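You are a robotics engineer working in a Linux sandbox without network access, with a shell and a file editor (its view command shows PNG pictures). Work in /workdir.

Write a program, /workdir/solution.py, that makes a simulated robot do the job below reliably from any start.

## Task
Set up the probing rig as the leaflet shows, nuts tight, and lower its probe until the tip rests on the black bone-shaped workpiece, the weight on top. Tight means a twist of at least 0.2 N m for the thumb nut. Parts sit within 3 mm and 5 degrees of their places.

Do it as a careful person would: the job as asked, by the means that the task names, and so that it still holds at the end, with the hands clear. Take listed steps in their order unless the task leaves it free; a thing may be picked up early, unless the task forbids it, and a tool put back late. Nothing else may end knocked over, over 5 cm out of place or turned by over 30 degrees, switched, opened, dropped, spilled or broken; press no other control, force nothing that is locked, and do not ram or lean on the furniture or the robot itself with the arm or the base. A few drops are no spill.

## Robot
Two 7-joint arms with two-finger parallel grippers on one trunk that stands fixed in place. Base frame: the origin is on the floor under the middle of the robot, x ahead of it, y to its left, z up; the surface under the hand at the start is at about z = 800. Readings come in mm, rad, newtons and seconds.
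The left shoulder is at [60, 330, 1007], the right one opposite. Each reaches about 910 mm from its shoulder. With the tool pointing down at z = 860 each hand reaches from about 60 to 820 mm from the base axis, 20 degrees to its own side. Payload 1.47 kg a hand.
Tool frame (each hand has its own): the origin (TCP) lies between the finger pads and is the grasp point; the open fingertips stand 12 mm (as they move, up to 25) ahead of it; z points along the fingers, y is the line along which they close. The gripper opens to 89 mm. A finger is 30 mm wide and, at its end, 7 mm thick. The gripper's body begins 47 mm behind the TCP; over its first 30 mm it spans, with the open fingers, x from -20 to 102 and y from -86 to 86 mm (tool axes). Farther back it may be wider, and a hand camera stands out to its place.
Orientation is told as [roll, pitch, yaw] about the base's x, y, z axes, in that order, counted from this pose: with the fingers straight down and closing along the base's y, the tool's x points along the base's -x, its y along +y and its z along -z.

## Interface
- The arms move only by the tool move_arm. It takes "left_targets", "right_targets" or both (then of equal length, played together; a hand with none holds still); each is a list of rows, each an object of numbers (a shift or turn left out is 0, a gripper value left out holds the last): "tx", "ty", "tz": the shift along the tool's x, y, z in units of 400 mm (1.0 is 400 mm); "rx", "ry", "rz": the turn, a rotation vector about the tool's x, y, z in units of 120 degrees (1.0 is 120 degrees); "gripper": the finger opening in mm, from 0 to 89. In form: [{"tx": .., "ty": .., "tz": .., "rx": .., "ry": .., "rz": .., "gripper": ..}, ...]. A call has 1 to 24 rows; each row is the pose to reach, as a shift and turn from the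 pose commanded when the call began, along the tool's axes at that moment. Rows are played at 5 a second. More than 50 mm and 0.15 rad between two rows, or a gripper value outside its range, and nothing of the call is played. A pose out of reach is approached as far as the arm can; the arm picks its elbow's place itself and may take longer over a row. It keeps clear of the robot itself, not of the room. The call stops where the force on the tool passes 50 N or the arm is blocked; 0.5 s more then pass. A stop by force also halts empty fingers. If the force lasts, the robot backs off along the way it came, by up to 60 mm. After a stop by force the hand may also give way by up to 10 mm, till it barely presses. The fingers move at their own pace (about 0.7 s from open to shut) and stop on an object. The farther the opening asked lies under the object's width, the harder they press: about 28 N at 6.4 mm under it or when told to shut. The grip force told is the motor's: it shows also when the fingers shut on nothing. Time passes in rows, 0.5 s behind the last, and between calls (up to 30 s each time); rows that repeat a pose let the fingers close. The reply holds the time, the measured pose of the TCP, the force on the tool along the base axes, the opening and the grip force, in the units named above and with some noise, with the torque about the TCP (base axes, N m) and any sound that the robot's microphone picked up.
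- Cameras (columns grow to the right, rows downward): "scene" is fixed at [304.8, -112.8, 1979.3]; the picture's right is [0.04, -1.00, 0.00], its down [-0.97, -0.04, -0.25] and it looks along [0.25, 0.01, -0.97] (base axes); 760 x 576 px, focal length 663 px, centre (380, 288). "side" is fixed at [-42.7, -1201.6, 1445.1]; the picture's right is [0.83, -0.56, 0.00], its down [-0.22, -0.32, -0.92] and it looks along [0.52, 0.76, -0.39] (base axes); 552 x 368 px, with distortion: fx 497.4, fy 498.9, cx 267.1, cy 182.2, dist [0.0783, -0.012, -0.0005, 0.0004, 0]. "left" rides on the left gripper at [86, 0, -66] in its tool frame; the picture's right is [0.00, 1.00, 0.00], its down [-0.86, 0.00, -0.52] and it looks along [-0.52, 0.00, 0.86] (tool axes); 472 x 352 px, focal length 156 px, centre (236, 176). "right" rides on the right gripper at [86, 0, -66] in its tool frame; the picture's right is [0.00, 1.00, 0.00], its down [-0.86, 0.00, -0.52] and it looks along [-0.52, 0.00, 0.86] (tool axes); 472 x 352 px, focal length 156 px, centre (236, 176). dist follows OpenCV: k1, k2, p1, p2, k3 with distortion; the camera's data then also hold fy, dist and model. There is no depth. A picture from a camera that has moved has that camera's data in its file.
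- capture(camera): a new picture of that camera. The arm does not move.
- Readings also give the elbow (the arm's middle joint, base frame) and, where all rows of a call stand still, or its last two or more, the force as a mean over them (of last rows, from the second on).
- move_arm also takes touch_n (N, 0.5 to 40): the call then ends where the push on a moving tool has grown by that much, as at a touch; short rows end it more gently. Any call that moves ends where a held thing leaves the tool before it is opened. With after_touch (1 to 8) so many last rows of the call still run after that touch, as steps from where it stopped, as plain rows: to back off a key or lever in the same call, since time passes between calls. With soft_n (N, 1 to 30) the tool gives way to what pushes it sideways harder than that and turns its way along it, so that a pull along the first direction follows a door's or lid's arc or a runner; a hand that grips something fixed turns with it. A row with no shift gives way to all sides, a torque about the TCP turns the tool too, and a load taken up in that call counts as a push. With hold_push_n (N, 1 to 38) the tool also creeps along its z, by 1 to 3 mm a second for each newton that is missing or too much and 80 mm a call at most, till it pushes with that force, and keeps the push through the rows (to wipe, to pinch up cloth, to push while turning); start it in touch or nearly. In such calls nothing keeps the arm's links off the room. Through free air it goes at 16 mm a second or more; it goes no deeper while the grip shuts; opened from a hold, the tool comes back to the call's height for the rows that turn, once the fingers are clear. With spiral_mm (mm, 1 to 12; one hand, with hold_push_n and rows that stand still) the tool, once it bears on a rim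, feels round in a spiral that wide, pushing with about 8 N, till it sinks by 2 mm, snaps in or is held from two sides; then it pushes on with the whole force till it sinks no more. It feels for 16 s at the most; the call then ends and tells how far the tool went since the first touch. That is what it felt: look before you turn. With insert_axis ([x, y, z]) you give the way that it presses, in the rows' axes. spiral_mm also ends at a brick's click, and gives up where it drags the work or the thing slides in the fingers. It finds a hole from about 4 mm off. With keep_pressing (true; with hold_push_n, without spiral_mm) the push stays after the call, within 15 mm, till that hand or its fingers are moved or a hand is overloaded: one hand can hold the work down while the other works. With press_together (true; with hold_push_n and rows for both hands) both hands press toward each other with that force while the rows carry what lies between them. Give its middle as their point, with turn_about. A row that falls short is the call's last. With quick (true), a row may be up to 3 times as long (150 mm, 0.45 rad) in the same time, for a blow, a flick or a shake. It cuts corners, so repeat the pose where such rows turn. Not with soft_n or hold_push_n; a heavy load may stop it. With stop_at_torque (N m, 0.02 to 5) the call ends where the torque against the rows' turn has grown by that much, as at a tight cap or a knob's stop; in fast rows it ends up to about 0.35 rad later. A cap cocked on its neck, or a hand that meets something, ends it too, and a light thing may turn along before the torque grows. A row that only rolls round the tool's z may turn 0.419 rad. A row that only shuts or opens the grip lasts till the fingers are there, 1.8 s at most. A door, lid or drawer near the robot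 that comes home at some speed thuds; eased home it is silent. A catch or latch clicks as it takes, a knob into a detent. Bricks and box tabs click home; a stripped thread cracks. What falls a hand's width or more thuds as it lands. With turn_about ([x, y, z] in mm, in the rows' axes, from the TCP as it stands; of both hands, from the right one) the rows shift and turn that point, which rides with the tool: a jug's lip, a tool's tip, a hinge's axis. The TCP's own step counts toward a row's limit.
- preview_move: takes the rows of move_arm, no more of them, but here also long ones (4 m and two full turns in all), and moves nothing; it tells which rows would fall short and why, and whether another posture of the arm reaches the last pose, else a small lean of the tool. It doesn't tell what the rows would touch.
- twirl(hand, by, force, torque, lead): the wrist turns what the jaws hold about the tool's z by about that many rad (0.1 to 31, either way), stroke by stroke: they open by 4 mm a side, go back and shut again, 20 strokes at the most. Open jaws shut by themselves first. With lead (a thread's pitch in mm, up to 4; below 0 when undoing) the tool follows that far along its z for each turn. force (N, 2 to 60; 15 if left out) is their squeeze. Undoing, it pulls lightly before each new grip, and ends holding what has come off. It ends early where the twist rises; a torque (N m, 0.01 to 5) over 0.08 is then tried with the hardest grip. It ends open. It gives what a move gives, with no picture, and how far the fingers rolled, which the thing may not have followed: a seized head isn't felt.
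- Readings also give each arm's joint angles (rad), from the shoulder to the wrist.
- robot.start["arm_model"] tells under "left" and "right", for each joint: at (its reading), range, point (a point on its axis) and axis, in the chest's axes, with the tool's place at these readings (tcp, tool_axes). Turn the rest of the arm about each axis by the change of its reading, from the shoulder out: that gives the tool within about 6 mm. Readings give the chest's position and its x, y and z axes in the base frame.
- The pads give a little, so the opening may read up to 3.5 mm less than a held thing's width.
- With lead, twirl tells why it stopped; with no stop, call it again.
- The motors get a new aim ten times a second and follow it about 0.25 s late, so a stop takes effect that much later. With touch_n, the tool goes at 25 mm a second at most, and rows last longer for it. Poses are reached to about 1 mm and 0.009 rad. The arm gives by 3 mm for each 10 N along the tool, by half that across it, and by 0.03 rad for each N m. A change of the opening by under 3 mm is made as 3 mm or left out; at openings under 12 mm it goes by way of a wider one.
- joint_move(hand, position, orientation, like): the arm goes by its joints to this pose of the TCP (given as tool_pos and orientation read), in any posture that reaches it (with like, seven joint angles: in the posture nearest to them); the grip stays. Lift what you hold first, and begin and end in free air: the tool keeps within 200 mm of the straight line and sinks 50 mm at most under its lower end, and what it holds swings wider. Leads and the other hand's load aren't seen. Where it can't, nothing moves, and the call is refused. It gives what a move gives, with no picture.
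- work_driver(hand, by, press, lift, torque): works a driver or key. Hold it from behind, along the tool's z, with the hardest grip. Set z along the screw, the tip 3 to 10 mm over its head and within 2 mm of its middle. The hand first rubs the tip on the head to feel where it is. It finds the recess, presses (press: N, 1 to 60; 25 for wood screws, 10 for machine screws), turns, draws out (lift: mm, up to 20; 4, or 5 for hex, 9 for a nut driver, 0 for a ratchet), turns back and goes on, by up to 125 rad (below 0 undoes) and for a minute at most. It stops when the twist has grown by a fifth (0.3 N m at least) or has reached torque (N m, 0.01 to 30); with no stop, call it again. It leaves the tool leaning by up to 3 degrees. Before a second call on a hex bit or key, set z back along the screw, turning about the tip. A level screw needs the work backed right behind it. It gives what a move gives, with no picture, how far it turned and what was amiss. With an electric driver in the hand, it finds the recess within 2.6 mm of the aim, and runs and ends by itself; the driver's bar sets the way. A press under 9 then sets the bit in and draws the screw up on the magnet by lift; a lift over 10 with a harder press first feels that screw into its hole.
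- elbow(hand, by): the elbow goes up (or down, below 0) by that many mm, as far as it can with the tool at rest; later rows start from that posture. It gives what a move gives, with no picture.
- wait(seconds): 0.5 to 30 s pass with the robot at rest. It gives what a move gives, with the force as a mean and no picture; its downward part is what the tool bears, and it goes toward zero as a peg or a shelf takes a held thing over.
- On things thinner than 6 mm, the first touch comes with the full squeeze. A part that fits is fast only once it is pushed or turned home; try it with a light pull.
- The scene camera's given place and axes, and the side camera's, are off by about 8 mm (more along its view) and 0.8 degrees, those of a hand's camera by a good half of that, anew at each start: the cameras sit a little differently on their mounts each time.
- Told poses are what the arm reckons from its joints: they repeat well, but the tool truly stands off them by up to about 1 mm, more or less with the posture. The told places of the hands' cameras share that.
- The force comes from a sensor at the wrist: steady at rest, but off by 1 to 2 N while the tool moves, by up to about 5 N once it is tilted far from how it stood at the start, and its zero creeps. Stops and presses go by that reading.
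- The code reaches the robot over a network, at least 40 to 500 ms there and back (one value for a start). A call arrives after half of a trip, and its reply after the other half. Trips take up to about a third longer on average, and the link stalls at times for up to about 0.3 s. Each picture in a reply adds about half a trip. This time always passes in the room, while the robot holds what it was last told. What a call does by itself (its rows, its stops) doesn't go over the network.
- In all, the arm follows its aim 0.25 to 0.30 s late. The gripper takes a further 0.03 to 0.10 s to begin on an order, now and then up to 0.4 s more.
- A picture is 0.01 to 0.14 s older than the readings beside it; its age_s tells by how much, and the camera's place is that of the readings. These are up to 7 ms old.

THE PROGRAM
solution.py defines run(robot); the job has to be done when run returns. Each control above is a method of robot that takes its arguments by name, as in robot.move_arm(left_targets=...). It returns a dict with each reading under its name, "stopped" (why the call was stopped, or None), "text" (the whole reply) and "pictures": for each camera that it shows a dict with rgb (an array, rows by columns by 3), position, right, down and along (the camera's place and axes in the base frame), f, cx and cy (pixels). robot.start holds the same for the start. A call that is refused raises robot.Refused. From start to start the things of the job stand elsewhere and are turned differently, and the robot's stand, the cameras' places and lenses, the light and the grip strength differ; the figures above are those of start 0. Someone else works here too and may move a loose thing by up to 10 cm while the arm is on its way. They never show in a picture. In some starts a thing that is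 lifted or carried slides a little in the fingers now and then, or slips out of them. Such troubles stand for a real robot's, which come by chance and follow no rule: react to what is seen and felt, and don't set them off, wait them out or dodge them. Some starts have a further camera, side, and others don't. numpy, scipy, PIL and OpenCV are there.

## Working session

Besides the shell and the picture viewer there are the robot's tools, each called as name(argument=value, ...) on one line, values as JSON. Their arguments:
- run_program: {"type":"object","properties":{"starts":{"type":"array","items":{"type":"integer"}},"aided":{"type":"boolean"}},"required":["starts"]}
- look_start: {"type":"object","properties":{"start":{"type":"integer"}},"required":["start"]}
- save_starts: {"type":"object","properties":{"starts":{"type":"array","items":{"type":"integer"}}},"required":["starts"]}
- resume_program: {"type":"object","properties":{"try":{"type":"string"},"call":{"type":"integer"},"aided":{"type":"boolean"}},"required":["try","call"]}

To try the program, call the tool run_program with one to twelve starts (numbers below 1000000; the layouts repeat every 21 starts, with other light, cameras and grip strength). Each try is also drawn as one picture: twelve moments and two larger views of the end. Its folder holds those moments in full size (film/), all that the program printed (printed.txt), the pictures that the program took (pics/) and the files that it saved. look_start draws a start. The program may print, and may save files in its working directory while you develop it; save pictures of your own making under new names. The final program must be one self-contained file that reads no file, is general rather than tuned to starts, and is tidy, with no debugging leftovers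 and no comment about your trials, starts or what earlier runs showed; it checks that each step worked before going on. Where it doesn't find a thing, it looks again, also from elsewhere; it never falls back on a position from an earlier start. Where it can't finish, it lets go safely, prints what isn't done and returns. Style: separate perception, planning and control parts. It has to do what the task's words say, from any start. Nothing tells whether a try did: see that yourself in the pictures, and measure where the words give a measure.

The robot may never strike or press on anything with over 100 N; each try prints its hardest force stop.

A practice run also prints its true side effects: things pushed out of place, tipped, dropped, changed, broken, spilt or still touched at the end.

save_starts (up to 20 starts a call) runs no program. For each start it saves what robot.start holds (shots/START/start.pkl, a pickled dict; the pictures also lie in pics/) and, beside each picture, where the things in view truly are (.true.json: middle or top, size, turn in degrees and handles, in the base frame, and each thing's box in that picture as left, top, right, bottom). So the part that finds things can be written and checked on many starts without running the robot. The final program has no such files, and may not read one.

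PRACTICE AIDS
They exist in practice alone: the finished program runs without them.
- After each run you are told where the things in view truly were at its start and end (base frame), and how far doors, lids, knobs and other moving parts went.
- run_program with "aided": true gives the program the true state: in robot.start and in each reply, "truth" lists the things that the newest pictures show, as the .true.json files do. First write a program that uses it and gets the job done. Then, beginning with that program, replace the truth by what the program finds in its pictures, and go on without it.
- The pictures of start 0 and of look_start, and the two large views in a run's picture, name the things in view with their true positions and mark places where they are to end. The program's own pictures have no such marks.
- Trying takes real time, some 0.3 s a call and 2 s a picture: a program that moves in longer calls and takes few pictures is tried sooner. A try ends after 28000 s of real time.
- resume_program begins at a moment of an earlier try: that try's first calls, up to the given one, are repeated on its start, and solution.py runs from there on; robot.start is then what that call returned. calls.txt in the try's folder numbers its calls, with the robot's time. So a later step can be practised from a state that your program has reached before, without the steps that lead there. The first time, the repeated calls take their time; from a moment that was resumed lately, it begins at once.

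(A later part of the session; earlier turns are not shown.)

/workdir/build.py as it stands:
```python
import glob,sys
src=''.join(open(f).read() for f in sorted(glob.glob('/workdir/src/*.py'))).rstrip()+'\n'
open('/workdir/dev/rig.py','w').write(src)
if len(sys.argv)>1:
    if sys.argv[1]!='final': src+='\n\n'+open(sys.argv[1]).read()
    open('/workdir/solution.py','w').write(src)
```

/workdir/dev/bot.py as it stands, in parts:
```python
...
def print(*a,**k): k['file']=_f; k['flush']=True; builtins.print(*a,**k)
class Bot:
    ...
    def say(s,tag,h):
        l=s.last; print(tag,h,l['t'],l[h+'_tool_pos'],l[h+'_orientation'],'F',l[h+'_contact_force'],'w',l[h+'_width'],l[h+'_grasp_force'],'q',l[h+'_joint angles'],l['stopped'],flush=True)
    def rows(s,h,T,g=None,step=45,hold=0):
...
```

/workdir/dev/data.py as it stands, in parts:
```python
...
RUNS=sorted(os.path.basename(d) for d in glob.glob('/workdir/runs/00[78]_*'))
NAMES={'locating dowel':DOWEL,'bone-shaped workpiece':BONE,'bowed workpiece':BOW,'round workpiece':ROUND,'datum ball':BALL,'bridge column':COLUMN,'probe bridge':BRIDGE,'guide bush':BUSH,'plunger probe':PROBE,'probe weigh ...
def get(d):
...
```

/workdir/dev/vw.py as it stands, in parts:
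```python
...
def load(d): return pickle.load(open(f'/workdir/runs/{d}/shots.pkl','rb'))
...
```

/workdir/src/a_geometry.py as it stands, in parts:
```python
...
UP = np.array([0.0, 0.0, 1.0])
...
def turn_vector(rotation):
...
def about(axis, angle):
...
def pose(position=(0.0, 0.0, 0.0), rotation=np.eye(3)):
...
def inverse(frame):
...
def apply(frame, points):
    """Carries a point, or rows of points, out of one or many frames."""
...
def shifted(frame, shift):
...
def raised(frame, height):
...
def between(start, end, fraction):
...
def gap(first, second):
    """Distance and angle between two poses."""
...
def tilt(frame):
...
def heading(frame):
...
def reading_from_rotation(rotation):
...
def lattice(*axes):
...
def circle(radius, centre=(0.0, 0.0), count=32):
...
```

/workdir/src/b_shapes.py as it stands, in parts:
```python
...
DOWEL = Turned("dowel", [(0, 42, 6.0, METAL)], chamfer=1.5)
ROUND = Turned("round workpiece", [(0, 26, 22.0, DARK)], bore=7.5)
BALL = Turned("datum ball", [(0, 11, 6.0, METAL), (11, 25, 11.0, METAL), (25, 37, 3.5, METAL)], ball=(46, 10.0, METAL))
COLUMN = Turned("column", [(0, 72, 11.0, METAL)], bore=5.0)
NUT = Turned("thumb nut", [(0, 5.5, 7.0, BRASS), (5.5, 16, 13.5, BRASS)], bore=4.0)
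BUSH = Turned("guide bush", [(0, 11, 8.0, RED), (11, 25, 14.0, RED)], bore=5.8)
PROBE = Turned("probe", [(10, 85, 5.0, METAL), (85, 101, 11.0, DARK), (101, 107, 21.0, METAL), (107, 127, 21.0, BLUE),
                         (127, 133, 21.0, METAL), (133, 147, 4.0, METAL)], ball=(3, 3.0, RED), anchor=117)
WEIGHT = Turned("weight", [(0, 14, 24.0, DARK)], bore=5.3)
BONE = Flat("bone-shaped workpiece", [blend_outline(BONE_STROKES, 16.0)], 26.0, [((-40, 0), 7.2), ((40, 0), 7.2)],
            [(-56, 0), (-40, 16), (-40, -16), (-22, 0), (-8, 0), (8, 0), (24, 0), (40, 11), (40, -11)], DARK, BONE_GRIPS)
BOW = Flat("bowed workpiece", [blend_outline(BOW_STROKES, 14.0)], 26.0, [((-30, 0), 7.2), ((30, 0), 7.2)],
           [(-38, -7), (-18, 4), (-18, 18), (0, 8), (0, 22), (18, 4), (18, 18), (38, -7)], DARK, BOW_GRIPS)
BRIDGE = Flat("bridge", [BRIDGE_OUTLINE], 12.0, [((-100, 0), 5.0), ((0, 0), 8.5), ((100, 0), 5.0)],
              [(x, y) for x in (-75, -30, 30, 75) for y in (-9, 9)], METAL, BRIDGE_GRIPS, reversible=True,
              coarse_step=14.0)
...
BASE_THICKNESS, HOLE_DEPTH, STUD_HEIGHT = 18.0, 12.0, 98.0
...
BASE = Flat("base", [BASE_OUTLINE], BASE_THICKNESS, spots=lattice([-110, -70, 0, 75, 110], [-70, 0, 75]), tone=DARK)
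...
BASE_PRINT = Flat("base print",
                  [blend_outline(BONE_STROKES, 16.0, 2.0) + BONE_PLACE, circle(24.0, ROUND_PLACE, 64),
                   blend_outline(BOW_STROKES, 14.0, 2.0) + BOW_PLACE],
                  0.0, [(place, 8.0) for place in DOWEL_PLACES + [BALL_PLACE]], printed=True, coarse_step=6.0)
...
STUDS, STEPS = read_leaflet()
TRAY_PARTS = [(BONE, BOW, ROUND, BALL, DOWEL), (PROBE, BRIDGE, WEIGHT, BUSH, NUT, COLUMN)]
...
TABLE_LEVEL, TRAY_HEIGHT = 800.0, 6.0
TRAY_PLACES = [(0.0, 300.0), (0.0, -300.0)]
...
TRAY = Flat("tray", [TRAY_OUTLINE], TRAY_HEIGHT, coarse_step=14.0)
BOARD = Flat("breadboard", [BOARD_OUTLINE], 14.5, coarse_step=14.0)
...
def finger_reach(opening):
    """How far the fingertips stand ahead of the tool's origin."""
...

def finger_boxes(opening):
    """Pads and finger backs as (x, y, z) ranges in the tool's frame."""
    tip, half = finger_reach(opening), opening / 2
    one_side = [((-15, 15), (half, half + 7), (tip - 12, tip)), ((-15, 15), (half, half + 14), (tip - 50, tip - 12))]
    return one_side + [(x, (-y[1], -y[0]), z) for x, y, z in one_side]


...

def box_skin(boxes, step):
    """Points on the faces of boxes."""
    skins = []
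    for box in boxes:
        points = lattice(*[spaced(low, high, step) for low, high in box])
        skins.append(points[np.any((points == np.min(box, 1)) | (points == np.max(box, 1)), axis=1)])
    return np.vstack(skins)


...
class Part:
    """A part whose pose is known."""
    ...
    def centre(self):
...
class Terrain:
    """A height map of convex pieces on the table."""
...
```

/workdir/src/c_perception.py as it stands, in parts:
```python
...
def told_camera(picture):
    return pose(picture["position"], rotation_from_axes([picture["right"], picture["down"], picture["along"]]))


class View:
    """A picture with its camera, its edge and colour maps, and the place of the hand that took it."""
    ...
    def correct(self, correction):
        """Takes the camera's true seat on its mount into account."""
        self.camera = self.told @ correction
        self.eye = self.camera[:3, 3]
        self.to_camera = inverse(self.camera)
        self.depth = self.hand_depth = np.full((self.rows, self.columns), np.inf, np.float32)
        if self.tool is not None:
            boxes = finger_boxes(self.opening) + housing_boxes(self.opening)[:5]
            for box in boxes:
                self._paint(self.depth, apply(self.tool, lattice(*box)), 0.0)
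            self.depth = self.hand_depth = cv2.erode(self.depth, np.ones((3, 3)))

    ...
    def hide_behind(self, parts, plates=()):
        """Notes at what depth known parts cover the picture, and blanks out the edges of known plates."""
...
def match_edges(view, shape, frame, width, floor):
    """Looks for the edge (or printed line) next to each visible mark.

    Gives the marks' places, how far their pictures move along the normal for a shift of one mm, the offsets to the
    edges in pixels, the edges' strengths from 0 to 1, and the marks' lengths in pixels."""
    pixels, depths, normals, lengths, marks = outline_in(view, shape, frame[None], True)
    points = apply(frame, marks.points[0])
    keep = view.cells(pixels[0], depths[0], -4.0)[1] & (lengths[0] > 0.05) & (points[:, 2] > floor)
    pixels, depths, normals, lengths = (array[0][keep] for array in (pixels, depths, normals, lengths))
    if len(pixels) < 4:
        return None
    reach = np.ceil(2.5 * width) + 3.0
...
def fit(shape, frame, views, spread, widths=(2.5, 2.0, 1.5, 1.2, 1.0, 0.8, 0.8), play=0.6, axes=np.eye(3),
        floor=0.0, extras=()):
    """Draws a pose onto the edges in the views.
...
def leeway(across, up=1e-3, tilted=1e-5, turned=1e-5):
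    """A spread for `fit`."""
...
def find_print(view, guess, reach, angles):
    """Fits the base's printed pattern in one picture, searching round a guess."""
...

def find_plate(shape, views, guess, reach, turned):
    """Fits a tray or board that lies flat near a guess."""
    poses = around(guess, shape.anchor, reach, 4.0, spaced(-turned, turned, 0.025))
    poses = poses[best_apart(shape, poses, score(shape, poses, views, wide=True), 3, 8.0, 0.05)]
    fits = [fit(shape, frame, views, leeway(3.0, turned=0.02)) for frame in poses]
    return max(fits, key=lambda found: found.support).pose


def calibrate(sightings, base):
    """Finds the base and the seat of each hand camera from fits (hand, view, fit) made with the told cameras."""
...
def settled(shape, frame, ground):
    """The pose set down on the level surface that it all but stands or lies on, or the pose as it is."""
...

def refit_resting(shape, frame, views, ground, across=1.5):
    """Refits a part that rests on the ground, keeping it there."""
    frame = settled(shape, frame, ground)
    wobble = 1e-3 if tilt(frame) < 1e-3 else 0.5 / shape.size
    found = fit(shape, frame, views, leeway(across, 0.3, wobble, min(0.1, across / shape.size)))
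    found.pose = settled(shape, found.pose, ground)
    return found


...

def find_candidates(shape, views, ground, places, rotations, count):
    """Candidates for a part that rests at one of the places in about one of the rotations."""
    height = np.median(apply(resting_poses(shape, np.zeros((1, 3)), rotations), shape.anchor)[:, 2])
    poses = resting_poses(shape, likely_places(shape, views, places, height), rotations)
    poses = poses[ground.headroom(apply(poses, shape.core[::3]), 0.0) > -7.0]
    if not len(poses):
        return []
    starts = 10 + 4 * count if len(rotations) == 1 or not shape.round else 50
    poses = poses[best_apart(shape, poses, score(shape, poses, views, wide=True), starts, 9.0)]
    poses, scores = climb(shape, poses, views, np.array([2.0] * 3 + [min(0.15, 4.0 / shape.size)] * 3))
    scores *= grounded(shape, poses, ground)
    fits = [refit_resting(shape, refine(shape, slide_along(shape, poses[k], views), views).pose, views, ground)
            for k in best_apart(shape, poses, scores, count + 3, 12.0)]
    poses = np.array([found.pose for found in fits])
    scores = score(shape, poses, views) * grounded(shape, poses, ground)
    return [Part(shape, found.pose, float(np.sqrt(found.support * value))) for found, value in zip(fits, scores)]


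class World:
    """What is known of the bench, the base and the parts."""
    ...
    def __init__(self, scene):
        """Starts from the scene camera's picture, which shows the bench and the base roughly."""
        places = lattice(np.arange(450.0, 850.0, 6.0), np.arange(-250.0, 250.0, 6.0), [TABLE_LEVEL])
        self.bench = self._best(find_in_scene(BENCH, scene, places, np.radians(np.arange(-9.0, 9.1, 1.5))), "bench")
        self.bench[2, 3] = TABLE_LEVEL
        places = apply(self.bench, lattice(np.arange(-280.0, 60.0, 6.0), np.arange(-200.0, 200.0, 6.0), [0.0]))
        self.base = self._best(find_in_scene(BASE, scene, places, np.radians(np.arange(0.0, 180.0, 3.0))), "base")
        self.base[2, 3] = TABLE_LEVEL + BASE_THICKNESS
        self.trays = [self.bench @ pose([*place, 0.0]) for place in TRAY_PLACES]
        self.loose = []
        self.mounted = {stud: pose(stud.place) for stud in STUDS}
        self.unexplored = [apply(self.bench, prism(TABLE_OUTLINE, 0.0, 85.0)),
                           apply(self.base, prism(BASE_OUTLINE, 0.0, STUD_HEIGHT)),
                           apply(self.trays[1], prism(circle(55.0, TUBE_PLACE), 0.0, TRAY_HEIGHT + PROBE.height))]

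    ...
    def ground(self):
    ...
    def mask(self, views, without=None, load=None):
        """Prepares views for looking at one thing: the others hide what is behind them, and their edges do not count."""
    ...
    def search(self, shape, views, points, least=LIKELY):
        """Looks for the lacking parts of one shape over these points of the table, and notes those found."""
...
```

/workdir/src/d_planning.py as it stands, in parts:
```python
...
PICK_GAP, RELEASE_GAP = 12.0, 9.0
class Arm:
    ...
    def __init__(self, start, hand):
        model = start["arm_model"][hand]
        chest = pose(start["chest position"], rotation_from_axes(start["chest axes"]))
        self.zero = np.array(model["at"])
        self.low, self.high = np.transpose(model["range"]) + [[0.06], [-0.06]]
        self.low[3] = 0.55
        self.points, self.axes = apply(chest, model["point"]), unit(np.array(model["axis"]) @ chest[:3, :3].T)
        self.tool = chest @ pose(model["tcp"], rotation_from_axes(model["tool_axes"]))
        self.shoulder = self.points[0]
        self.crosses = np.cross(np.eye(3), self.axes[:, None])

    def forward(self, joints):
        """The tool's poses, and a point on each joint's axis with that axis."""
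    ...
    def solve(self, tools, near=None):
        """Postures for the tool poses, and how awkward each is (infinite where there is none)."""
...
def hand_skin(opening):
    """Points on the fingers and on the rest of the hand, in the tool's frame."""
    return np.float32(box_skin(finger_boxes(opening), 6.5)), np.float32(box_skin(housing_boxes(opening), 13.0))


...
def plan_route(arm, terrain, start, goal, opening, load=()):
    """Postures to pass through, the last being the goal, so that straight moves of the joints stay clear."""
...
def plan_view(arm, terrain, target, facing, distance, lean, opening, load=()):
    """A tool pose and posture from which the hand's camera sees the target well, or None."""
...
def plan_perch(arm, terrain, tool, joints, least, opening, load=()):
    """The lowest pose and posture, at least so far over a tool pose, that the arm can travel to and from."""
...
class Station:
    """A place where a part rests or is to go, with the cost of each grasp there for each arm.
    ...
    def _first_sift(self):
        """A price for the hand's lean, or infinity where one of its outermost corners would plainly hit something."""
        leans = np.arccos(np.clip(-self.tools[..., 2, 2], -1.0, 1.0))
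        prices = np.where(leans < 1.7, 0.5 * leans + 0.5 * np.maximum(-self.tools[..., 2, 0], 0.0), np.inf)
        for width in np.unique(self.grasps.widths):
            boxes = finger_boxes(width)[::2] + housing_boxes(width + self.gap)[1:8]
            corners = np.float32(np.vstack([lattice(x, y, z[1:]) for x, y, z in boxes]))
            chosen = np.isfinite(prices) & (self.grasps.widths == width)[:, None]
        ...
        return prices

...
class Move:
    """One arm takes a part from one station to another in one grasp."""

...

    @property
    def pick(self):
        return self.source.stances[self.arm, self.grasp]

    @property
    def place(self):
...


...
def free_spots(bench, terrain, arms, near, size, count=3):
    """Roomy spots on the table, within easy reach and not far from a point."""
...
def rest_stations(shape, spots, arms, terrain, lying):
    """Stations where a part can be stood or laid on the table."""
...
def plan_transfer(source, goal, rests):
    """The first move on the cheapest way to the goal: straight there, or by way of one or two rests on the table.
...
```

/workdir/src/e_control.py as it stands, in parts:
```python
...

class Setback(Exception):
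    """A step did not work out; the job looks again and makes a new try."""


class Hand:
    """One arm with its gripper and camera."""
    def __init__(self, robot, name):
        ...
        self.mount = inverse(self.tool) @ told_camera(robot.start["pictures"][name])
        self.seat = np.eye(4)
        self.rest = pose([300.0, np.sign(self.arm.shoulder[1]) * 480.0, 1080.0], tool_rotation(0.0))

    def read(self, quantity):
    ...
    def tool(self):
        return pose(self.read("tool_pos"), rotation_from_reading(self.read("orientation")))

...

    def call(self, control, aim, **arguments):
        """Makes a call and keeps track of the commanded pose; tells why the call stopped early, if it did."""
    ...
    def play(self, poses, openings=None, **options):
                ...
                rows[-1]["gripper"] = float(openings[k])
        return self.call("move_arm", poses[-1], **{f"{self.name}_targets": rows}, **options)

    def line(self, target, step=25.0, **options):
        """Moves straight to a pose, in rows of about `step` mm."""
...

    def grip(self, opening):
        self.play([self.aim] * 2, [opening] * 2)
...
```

```bash
cd /workdir && python3 - <<'EOF'
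p='src/d_planning.py'; s=open(p).read()
s=s.replace('''    return np.float32(box_skin(finger_boxes(opening), 6.5)), np.float32(box_skin(housing_boxes(opening), 13.0))
''','''    return np.float32(box_skin(finger_boxes(opening), 6.5)), np.float32(box_skin(housing_boxes(opening), 13.0))
''')
s=s.replace("prices = np.where(leans < 1.7, 0.5 * leans + 0.5 * np.maximum(-self.tools[..., 2, 0], 0.0), np.inf)",
"""camera_low = np.maximum(-self.tools[..., 2, 0], 0.0)
        prices = np.where((leans < 1.7) & (camera_low < 0.8), 0.8 * leans + 1.5 * camera_low ** 2, np.inf)""")
s=s.replace("boxes = finger_boxes(width)[::2] + housing_boxes(width + self.gap)[1:8]","boxes = finger_boxes(width)[::3] + housing_boxes(width + self.gap)[:6]")
open(p,'w').write(s)
p='src/b_shapes.py'; s=open(p).read()
a=s.index('def finger_boxes'); b=s.index('def box_skin')
s=s[:a]+'''def both_sides(boxes):
    return boxes + [(x, (-y[1], -y[0]), z) for x, y, z in boxes]


def finger_boxes(opening):
    """Pads, finger backs and knuckles as (x, y, z) ranges in the tool's frame."""
    tip, half = finger_reach(opening), opening / 2
    return both_sides([((-15, 15), (half, half + 7), (tip - 12, tip)), ((-15, 15), (half, half + 14), (tip - 50, tip - 12)),
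                       ((-14, 14), (half, half + 26), (tip - 62, tip - 42))])


def housing_boxes(opening):
    """Finger links, gripper body, connector, camera and wrist as (x, y, z) ranges in the tool's frame."""
    return both_sides([((-10, 10), (opening / 2, 56 + 0.37 * opening), (-88, finger_reach(opening) - 58))]) + [
        ((-24, 32), (-54, 54), (-90, -46)), ((-35, 38), (-52, 52), (-160, -90)), ((-60, -25), (-25, 25), (-122, -80)),
        ((72, 114), (-19, 19), (-100, -60)), ((33, 80), (-7, 7), (-130, -88)), ((-42, 42), (-45, 45), (-230, -160))]


'''+s[b:]
open(p,'w').write(s)
p='src/c_perception.py'; s=open(p).read()
s=s.replace("housing_boxes(self.opening)[:5]","housing_boxes(self.opening)[:3]")
s=s.rstrip()+'''

    def follow_base(self, views, load=None):
        """Refits the base, which shifts at a touch; tells whether the views bear it out."""
        self.mask(views, BASE, load)
        found = fit(BASE_PRINT, self.base, views, leeway(2.0, turned=0.015), play=0.4,
                    extras=[Part(BASE, pose(-BASE_THICKNESS * UP))])
        if found.support < 0.25:
            return False
        self.base = found.pose
        return True

    def follow_part(self, part, views):
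        """Refits a loose part; tells whether the views bear it out."""
        self.mask(views, part)
        found = refit_resting(part.shape, part.pose, views, self.ground())
        if found.support < 0.25:
            return False
        part.pose = found.pose
        return True

    def gone(self, views):
        """The loose parts that the views should show and do not."""
        self.mask(views)
        fits = {part: fit(part.shape, part.pose, views, leeway(1.0, 1.0, 0.01, 0.01), widths=(1.5, 1.0, 0.8))
                for part in self.loose if np.linalg.norm(part.centre - views[0].eye) < 220.0}
        return [part for part, found in fits.items() if found.seen > 80.0 and found.support < 0.15]

    def fit_mounted(self, step, frame, views, spread, load=None):
        self.mask(views, step, load)
        return fit(step.shape, frame, views, spread, floor=apply(self.base, step.place)[2] + step.sunk - 1.0)

    def follow_mates(self, step, views, load):
        """Refits the parts that a step's part goes onto."""
        for mate in step.mates:
            if mate not in STUDS:
                spread = leeway(0.5, 0.3, 0.02 if mate.shape is PROBE else 0.003, 0.005)
                found = self.fit_mounted(mate, self.base @ self.mounted[mate], views, spread, load)
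                self.mounted[mate] = inverse(self.base) @ found.pose

    def goal(self, step):
        """Where a step's part is to go, given how its mates really stand."""
        frame = pose(step.place)
        if step.mates:
            tops = [mate.shape.height * UP for mate in step.mates]
            planned = np.array([mate.place + top for mate, top in zip(step.mates, tops)])
            real = np.array([apply(self.mounted[mate], top) for mate, top in zip(step.mates, tops)])
            turned = np.arctan2(*(real[-1] - real[0] + [1e-3, 0.0, 0.0])[1::-1])
            frame = pose(step.place + np.mean(real - planned, 0) * [1.0, 1.0, 0.0], about("z", turned))
        return self.base @ frame


def fit_load(load, view):
    """Refits a part between the pads, where it can only have slid along them and turned about the closing axis."""
    view.hide_behind([])
    spread = np.array([1.0, 0.4, 1.0, 0.01, 0.02, 1e-4 if load.shape.round else 0.04])
    found = fit(load.shape, view.tool @ load.pose, [view], spread, play=0.0, axes=view.tool[:3, :3])
    return Part(load.shape, inverse(view.tool) @ found.pose, found.support)


'''
open(p,'w').write(s)

p='src/e_control.py'; s=open(p).read()
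a=s.index('class Setback'); b=s.index('class Hand')
s=s[:a]+s[b:]
s=s.replace('''        self.seat = np.eye(4)
''','''        self.seat = np.eye(4)
        self.load = None
''')
s=s.replace('''    def call(self, control''','''    @property
    def load_skin(self):
        return apply(self.load.pose, self.load.shape.skin[::3]) if self.load else ()

    def call(self, control''')
a=s.index('    def grip(')
s=s[:a]+'''    def feel(self, target, force=4.0, step=2.0, **options):
        """Moves straight to a pose until something resists; tells whether something did."""
        legs = int(gap(self.aim, target)[0] // (24 * step)) + 1
        return any(self.line(leg, step, touch_n=force, **options)
                   for leg in between(self.aim, target, np.arange(1, legs + 1) / legs))

    def glide(self, target):
        """Moves straight to a pose through what should be free air."""
        if self.feel(target, 8.0, 5.0):
            raise Setback("the hand met something on its way")

    def grip(self, opening):
        self.play([self.aim] * 2, [opening] * 2)

    def wait(self, seconds=0.5):
        self.call("wait", self.aim, seconds=seconds)

    def travel(self, terrain, tool, joints):
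        """Goes through free air to a pose in the given posture."""
        route = plan_route(self.arm, terrain, self.joints, joints, self.opening, self.load_skin)
        if route is None:
            raise Setback("there is no clear way for the arm")
        for posture, target in zip(route, [*self.arm.forward(np.array(route))[0][:-1], tool]):
            stopped = self.call("joint_move", target, hand=self.name, position=target[:3, 3].tolist(),
                                orientation=reading_from_rotation(target[:3, :3]).tolist(), like=posture.tolist())
            if stopped:
                raise Setback(f"the arm stopped on its way: {stopped}")

    def hover(self, terrain, stance, height):
        """Travels to a place at least so far over a stance."""
        self.travel(terrain, *plan_perch(self.arm, terrain, stance.tool, stance.joints, height, self.opening, self.load_skin))

    def rise(self, terrain, height):
        """Goes straight up by `height`, and on until the arm is free to travel."""
        start, joints = self.aim, self.joints
        self.feel(raised(start, height), 20.0, 5.0)
        perch = plan_perch(self.arm, terrain, start, joints, height, self.opening, self.load_skin)[0]
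        if gap(self.aim, perch)[0] > 3.0:
            self.feel(perch, 20.0, 5.0)

    def park(self, terrain):
        if gap(self.tool, self.rest)[0] > 20.0:
            self.travel(terrain, self.rest, self.arm.solve(self.rest[None])[0][0])

    def look(self):
        self.wait()
        picture = self.robot.capture(camera=self.name)["pictures"][self.name]
        return View(picture, self.tool @ self.mount, self.seat, self.tool, self.opening)

    def look_from(self, terrain, target, vantages):
        """Views of a point from each (turn from straight ahead, distance, lean) that the arm can get to."""
        views = []
        for turned, distance, lean in vantages:
            facing = np.arctan2(*(target - self.arm.shoulder)[1::-1]) + turned
            vantage = plan_view(self.arm, terrain, target, facing, distance, lean, self.opening, self.load_skin)
            if vantage is not None:
                self.travel(terrain, *vantage)
                views.append(self.look())
        return views

    def slide_home(self, target, stroke):
        """Lowers the load until it bottoms, feeling round for the opening where it lands on a rim."""
        down = (target[:3, :3].T @ -UP).tolist()
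        for _ in range(3):
            self.feel(raised(self.aim, target[2, 3] - 2.0 - self.aim[2, 3]))
            if self.tool[2, 3] - target[2, 3] < 2.0:
                return
            self.play([self.aim] * 2, hold_push_n=10.0, spiral_mm=4.0, insert_axis=down)
            self.aim = self.tool
            if self.tool[2, 3] - target[2, 3] < 2.0:
                return
        raise Setback(f"the {self.load.shape.name} did not go home")

    def screw_down(self):
        for _ in range(4):
            self.call("twirl", self.aim, hand=self.name, by=30.0, force=15.0, torque=0.35, lead=1.25)
            print(self.reply["text"])
            if "twist" in str(self.reply["stopped"]): break


'''
open(p,'w').write(s)
EOF
cat > src/f_job.py <<'EOF'
# ======================================================================================================================
# The job
# ======================================================================================================================

BASE_VANTAGES = [(0.0, 260.0, 0.3), (-2.2, 190.0, 0.0), (-1.2, 190.0, 0.5), (0.0, 190.0, 0.0), (1.2, 190.0, 0.5),
                 (2.2, 190.0, 0.0)]
TRAY_SIGHTS = [(-110, 190), (-10, 190), (85, 190), (85, 330), (-10, 330), (-110, 330), (-110, 470), (-10, 470), (85, 470)]
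PICK_SKEWS = [(0.0, 0.0, 0.0)] + [(side * angle, 0.0, 0.7 + 8.0 * angle) for side in (-1, 1)
                                  for angle in (0.05, 0.1, 0.2, 0.4, 0.6)]
NUT_SKEWS = [(0.0, 0.0, 0.0)] + [(*(angle * way), 40.0 * angle) for angle in (0.025, 0.05) for way in circle(1.0, count=8)]


class Job:
    """Carries out the leaflet's steps, one hand at a time."""

    def __init__(self, robot):
        self.robot = robot
        self.hands = [Hand(robot, "left"), Hand(robot, "right")]
        self.arms = [hand.arm for hand in self.hands]
        self.world = None

    def take_turn(self, hand):
        """Gets the other hand out of the way."""
        for other in self.hands:
            if other is not hand:
                other.park(self.world.terrain())
        return hand

    def take_bearings(self):
        """Finds the bench, the base, the true seats of the hands' cameras, the trays and the parts."""
        for hand in self.hands:
            hand.park(Terrain(TABLE_LEVEL + 170.0, []))
        picture = self.robot.capture(camera="scene")["pictures"]["scene"]
        self.world = World(View(picture, told_camera(picture)))
        for side, hand in enumerate(self.hands):
            self.take_turn(hand)
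            self.survey_side(side, hand, self.find_base(hand))
        self.world.unexplored = []

    def find_base(self, hand):
        """Looks at the base from all round, which also shows how the hand's camera sits."""
        world = self.world
        views = hand.look_from(world.terrain(), world.base[:3, 3], BASE_VANTAGES)
        first = find_print(views[0], world.base, 35.0, np.radians([-3.0, 0.0, 3.0, 177.0, 180.0, 183.0]))
        guess = pose([*first.pose[:2, 3], world.base[2, 3]], about("z", heading(first.pose)))
        fits = [first] + [find_print(view, guess, 25.0, np.zeros(1)) for view in views[1:]]
        sightings = [(hand.name, view, found) for view, found in zip(views, fits) if found.support > 0.3]
        if len(sightings) < 3:
            raise Setback("the base's pattern was not made out")
        world.base, seats = calibrate(sightings, guess)
        hand.seat = seats[hand.name]
        for view in views:
            view.correct(hand.seat)
        return views

    def survey_side(self, side, hand, views):
        world, sign = self.world, 1 - 2 * side
        terrain = world.terrain()
        for k, (x, y) in enumerate(TRAY_SIGHTS):
            views += hand.look_from(terrain, apply(world.bench, [x, sign * y, 10.0]), [(1.0 if k % 2 else -1.0, 180.0, 0.1)])
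        world.trays[side] = find_plate(TRAY, views, world.bench @ pose([*TRAY_PLACES[side], 0.0]), 70.0, 0.15)
        world.bench = find_plate(BOARD, views, world.bench, 45.0, 0.05) if side == 0 else world.bench
        points = apply(world.bench, lattice(np.arange(-200.0, 150.0, 4.0), sign * np.arange(60.0, 600.0, 4.0), [0.0]))
        points = points[world.ground().height(points) < TABLE_LEVEL + 10.0]
        for shape in TRAY_PARTS[side]:
            world.search(shape, views, points)

    def plan(self, step):
        """Chooses a part for the step, and the first move for it."""
        world = self.world
        parts = sorted((part for part in world.loose if part.shape is step.shape),
                       key=lambda part: (abs(part.pose[2, 2]) < 0.95, -part.support))
        for part in parts:
            terrain = world.terrain(part)
            goal = Station(step.shape, world.goal(step), self.arms, terrain, step.stroke + 8.0, RELEASE_GAP)
            spots = functools.cache(lambda: free_spots(world.bench, terrain, self.arms, part.centre, part.shape.size))
            rests = functools.cache(lambda lying: rest_stations(part.shape, spots(), self.arms, terrain, lying))
            for skews in (PICK_SKEWS[:1], PICK_SKEWS):
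                source = Station(part.shape, part.pose, self.arms, terrain, 40.0, PICK_GAP, skews)
                move = plan_transfer(source, goal, rests)
                if move:
                    return part, move, move.target is goal
        raise Setback(f"there is no way to take the {step.shape.name}")

    def pick(self, hand, part, move):
        world = self.world
        width = move.source.grasps.widths[move.grasp]
        relative = inverse(part.pose) @ move.pick.tool
        over = apply(part.pose, part.shape.skin)[:, 2].max() + 6.0 - apply(move.pick.tool, hand_skin(round(width))[0])[:, 2].min()
        hand.grip(width + PICK_GAP)
        hand.hover(world.terrain(), move.pick, over + 35.0)
        views = [hand.look()]
        if world.gone(views) or not world.follow_part(part, views):
            raise Setback("something has moved")
        hand.glide(raised(part.pose @ relative, over))
        views.append(hand.look())
        if not world.follow_part(part, views):
            raise Setback("something has moved")
        tool = part.pose @ relative
        hand.glide(raised(tool, over))
        if hand.feel(tool) and hand.tool[2, 3] - tool[2, 3] > 2.5:
            raise Setback("the fingers met something")
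        slip = (inverse(hand.tool) @ tool)[:3, 3] * [1.0, 0.0, 1.0]
        hand.grip(0.0)
        if not width - 5.0 < hand.opening < width + 3.0:
            raise Setback("the fingers did not close on the part")
        hand.load = Part(part.shape, shifted(inverse(move.source.grasps.tools[move.grasp]), slip))
        world.loose.remove(part)
        hand.rise(world.terrain(), 50.0 if tilt(part.pose) < 0.1 and part.shape is PROBE else 20.0)

    def let_go(self, hand, top):
        """Opens the fingers and takes them up past the height `top`."""
        hand.grip(hand.opening + 2.5 + RELEASE_GAP)
        hand.load = None
        over = top + 6.0 - apply(hand.tool, hand_skin(round(hand.opening))[0])[:, 2].min()
        hand.glide(raised(hand.aim, over))

    def put_down(self, hand, move):
        world, shape = self.world, hand.load.shape
        hand.hover(world.terrain(), move.place, 30.0)
        hand.load = fit_load(hand.load, hand.look())
        tool = move.place.part @ inverse(hand.load.pose)
        hand.glide(raised(tool, 6.0))
        hand.feel(raised(tool, -3.0), 2.5, 1.5)
        part = Part(shape, settled(shape, hand.tool @ hand.load.pose, world.ground()))
        world.loose.append(part)
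        self.let_go(hand, apply(part.pose, shape.skin)[:, 2].max())
        hand.rise(world.terrain(), 20.0)

    def mount(self, hand, move, step):
        world = self.world
        turned = inverse(move.target.frame) @ move.place.part
        hand.hover(world.terrain(), move.place, step.stroke + 35.0)
        views = []
        for height in (6.0, 3.0):
            views.append(hand.look())
            hand.load = fit_load(hand.load, views[-1])
            if not world.follow_base(views, hand.load):
                raise Setback("the base has moved")
            world.follow_mates(step, views, hand.load)
            tool = world.goal(step) @ turned @ inverse(hand.load.pose)
            hand.glide(raised(tool, step.stroke + height))
        if step.shape is NUT:
            hand.feel(raised(tool, step.stroke - 6.0))
            hand.screw_down()
        else:
            hand.slide_home(tool, step.stroke)
        self.let_go(hand, apply(world.base, step.place)[2] + step.shape.height)
        world.mounted[step] = inverse(world.base) @ world.goal(step)
        views = [hand.look()]
        hand.rise(world.terrain(), 35.0)
        views.append(hand.look())
        world.follow_base(views)
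        found = world.fit_mounted(step, world.goal(step), views, leeway(1.0, 1.5, 0.02, 0.02))
        world.mounted[step] = inverse(world.base) @ found.pose

    def do(self, step):
        while step not in self.world.mounted:
            part, move, direct = self.plan(step)
            hand = self.take_turn(self.hands[move.arm])
            self.pick(hand, part, move)
            if direct:
                self.mount(hand, move, step)
            else:
                self.put_down(hand, move)

    def retire(self):
        for hand in self.hands:
            hand.park(self.world.terrain())


def run(robot):
    job = Job(robot)
    try:
        job.take_bearings()
        for step in STEPS:
            job.do(step)
        job.retire()
    except Setback as setback:
        print(f"Not done: {setback}")
EOF
cat > dev/epi.py <<'EOF'
import pickle,time,traceback,os,sys,json
np.set_printoptions(precision=2,suppress=True,linewidth=220)
_real_run = run
_SH={s.name:s for s in (DOWEL,ROUND,BALL,COLUMN,NUT,BUSH,PROBE,WEIGHT,BONE,BOW,BRIDGE)}
_NM={'locating dowel':DOWEL,'bone-shaped workpiece':BONE,'bowed workpiece':BOW,'round workpiece':ROUND,'datum ball':BALL,'bridge column':COLUMN,'probe bridge':BRIDGE,'guide bush':BUSH,'plunger probe':PROBE,'probe weight':WEIGHT}
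_ALL=list(STUDS)+STEPS
def run(robot):
    logf=open('log.txt','w'); D=dict(n=0,t=0,truth=None,pic=0,cpu=time.process_time(),depth=0); os.makedirs('dbg',exist_ok=True)
    def log(*a): print(f"[{D['n']} {D['t']:.0f}s c{time.process_time()-D['cpu']:.0f}]",*a,file=logf,flush=True)
    G=globals(); G['_log']=log
    cfg=json.load(open('/workdir/cfg.json')) if os.path.exists('/workdir/cfg.json') else {}
    state=None
    if robot.start['t']>1 and cfg.get('resume'):
        state=pickle.load(open(cfg['resume'],'rb')); D['n']=state['n']
    start=dict(state['start']) if state else robot.start
    if state: start.update({k:v for k,v in robot.start.items() if k not in('pictures','arm_model')})
    class Rec:
        Refused=robot.Refused
        def __getattr__(s,name):
            def f(**k):
                D['n']+=1
                try: r=getattr(robot,name)(**k)
                except robot.Refused as e: log('REFUSED',name,e); raise
                if name=='capture':
                    D['pic']+=1; D['truth']=r.get('truth'); D['rgb']=r['pictures'][k['camera']]
                else: D['t']=r['t']
                return r
            return f
    Rec.start=start
    _call=Hand.call
    def call(self,control,aim,**k):
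        st=_call(self,control,aim,**k); T=self.tool; r=self.reply
        o={a:(np.round(b,2) if a!='hand' else b) for a,b in k.items() if 'targets' not in a and a not in('position','orientation','like','hand','seconds')}
        rows=k.get(self.name+'_targets')
        log(self.name[0],control[:5],len(rows) if rows else '',*[f'{a}={b}' for a,b in o.items()],'at',T[:3,3].round(1),'err',(T[:3,3]-aim[:3,3]).round(1),(turn_vector(T[:3,:3]@aim[:3,:3].T)*1000).round(0),'F',self.read('contact_force').round(1),f'w{self.opening:.1f}',('STOP '+str(st)) if st else '',('\n      '+r['text'].split('\nt:')[0][:700].replace('\n',' | ')) if control=='twirl' or 'spiral_mm' in k or 'sound' in r['text'] or 'heard' in r['text'] else '')
        return st
    Hand.call=call
    _look=Hand.look
    def look(self):
        v=_look(self); v.n=D['n']; v.rgb=D['rgb']['rgb']; v.truth=D['truth']
        pickle.dump(dict(picture=D['rgb'],told=v.told,seat=self.seat,tool=v.tool,opening=v.opening,truth=D['truth'],load=self.load and (self.load.shape.name,self.load.pose),world=snap_world(D['job'].world)),open(f"dbg/v{D['n']:04d}.pkl",'wb'))
        return v
    Hand.look=look
    def terr(shape,P):
        if not D['truth']: return ''
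        if shape in(BASE_PRINT,):
            T=[t for t in D['truth'] if 'base' in t['name']]
            return f"TRUTH {(P[:2,3]-T[0]['centre'][:2]).round(1)} yaw {np.degrees(heading(P)):.2f}/{T[0]['yaw']}" if T else ''
        T=[t for t in D['truth'] if _NM.get(t['name']) is shape]
        if not T: return ''
        c=apply(P,[0,0,shape.height/2]) if shape.round else apply(P,shape.anchor)
        t=min(T,key=lambda t:np.linalg.norm(c-t['centre'])); return f"TRUTH {(c-t['centre']).round(1)} tilt {np.degrees(tilt(P)):.1f}/{t['tilt']}"
    _fit=fit
    def fit_(shape,frame,views,*a,**k):
        f=_fit(shape,frame,views,*a,**k); who=sys._getframe(1).f_code.co_name
        if who=='refit_resting': who=sys._getframe(2).f_code.co_name
        if who not in('refine','find_candidates','find_plate') and (who!='gone' or f.support<.3 and f.seen>60):
            log('  fit',who,shape.name[:6],f'sup {f.support:.2f} seen {f.seen:.0f}','moved',(apply(f.pose,shape.anchor)-apply(frame,shape.anchor)).round(1),(turn_vector(f.pose[:3,:3]@frame[:3,:3].T)*1000).round(0),terr(shape,f.pose))
        return f
    G['fit']=fit_
    def snap_world(w):
        return dict(base=w.base,bench=w.bench,trays=list(w.trays),loose=[(p.shape.name,p.pose,p.support) for p in w.loose],mounted={_ALL.index(s):P for s,P in w.mounted.items()},unexplored=w.unexplored,extra={k:v for k,v in vars(w).items() if k not in('base','bench','trays','loose','mounted','unexplored') and isinstance(v,(int,float,np.ndarray))})
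    _do=Job.do
    def do(self,step):
        if step in self.world.mounted: return _do(self,step)
        i=STEPS.index(step); log('=== STEP',i,step.shape.name)
        pickle.dump(dict(n=D['n'],start={k:v for k,v in start.items() if k!='truth'},world=snap_world(self.world),hands=[(h.seat,h.mount,h.aim) for h in self.hands]),open(f'dbg/step{i:02d}.pkl','wb'))
        if i>cfg.get('last',99): raise SystemExit
        return _do(self,step)
    Job.do=do
    _plan=Job.plan
    def plan(self,step):
        r=_plan(self,step); part,m,direct=r[:3]; L=lambda T:np.degrees(np.arccos(-T[2,2]))*np.sign(T[2,0]+1e-3)
        log('PLAN',part.shape.name,part.centre.round(0),f'tilt {np.degrees(tilt(part.pose)):.0f} sup {part.support:.2f}','LR'[m.arm],f'cost {m.cost:.1f} grasp {m.source.grasps.costs[m.grasp]:.2f} lean {L(m.pick.tool):.0f}>{L(m.place.tool):.0f}','direct' if direct else ('via',m.target.frame[:3,3].round(0),round(np.degrees(tilt(m.target.frame)))))
        return r
    Job.plan=plan
    _tb=Job.take_bearings
    def tb(self):
        D['job']=self
        if not state:
            _tb(self); log('FOUND',*[f'{p.shape.name[:4]} {p.centre.round(0)} {p.support:.2f};' for p in self.world.loose]); return
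        s=state['world']; w=self.world=World.__new__(World); w.base,w.bench,w.trays,w.unexplored=s['base'],s['bench'],s['trays'],s['unexplored']; vars(w).update(s['extra'])
        w.loose=[Part(_SH[n],P,u) for n,P,u in s['loose']]; w.mounted={_ALL[i]:P for i,P in s['mounted'].items()}
        for h,(seat,mount,aim) in zip(self.hands,state['hands']): h.seat,h.mount,h.aim=seat,mount,aim
    Job.take_bearings=tb
    _si=Setback.__init__
    def si(self,*a): log('SETBACK',*a); _si(self,*a)
    Setback.__init__=si
    try: _real_run(Rec())
    except SystemExit: pass
    except Exception: traceback.print_exc(); traceback.print_exc(file=logf)
    log('END')
EOF
echo '{}' > cfg.json; python3 build.py dev/epi.py && python3 -c "import solution"
```

```text
(no output)
```

run_program(starts=[0], aided=true)

```text
start 0: the program ran to its end; ended at 469 s after 243 calls; force stops 0; side effects: rig dowel4 is still touched; picture: runs/009_start0/film.png
truly, at the start (base frame, mm): probing base middle [553.0, -60.0, 858.0], turned 178.0 degrees; locating dowel middle [633.0, 290.0, 827.0], turned 109.0 degrees; locating dowel middle [568.0, 432.0, 821.0], turned 144.0 degrees; locating dowel middle [640.0, 416.0, 821.0], turned 18.0 degrees; locating dowel middle [740.0, 285.0, 827.0], turned 156.0 degrees; locating dowel middle [646.0, 145.0, 827.0], turned 92.0 degrees; bone-shaped workpiece middle [770.0, 358.0, 819.0], turned -160.0 degrees; bowed workpiece middle [728.0, 185.0, 819.0], turned -90.0 degrees; round workpiece middle [658.0, 191.0, 819.0], turned 75.0 degrees; datum ball middle [587.0, 118.0, 828.0], turned 52.0 degrees; bridge column middle [677.0, -310.0, 842.0], turned -73.0 degrees; bridge column middle [691.0, -393.0, 842.0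], turned -2.0 degrees; probe bridge middle [739.0, -326.0, 822.0], turned -88.0 degrees; guide bush middle [571.0, -255.0, 819.0], turned 51.0 degrees; plunger probe middle [670.0, -510.0, 821.0], turned -10.0 degrees; probe weight middle [545.0, -487.0, 807.0], turned 52.0 degrees
truly, at the end (base frame, mm): probing base middle [553.0, -60.0, 858.0], turned 178.0 degrees; locating dowel middle [647.0, -11.0, 827.0], turned 78.0 degrees; locating dowel middle [592.0, -101.0, 827.0], turned -21.0 degrees; locating dowel middle [587.0, -9.0, 827.0], turned -26.0 degrees; locating dowel middle [512.0, -99.0, 827.0], turned 126.0 degrees; locating dowel middle [522.0, -14.0, 827.0], turned 75.0 degrees; bone-shaped workpiece middle [770.0, 358.0, 819.0], turned -160.0 degrees; bowed workpiece middle [728.0, 185.0, 819.0], turned -90.0 degrees; round workpiece middle [658.0, 191.0, 819.0], turned 75.0 degrees; datum ball middle [587.0, 118.0, 828.0], turned 52.0 degrees; bridge column middle [677.0, -310.0, 842.0], turned -73.0 degrees; bridge column middle [691.0, -393.0, 842.0], turned -2.0 degrees; probe bridge middle [739.0, -326.0, 822.0], turned -88.0 degrees; guide bush middle [571.0, -255.0, 819.0], turned 51.0 degrees; plunger probe middle [670.0, -510.0, 821.0], turned -10.0 degrees; probe weight middle [545.0, -487.0, 807.0], turned 52.0 degrees
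Not done: the dowel did not go home
```

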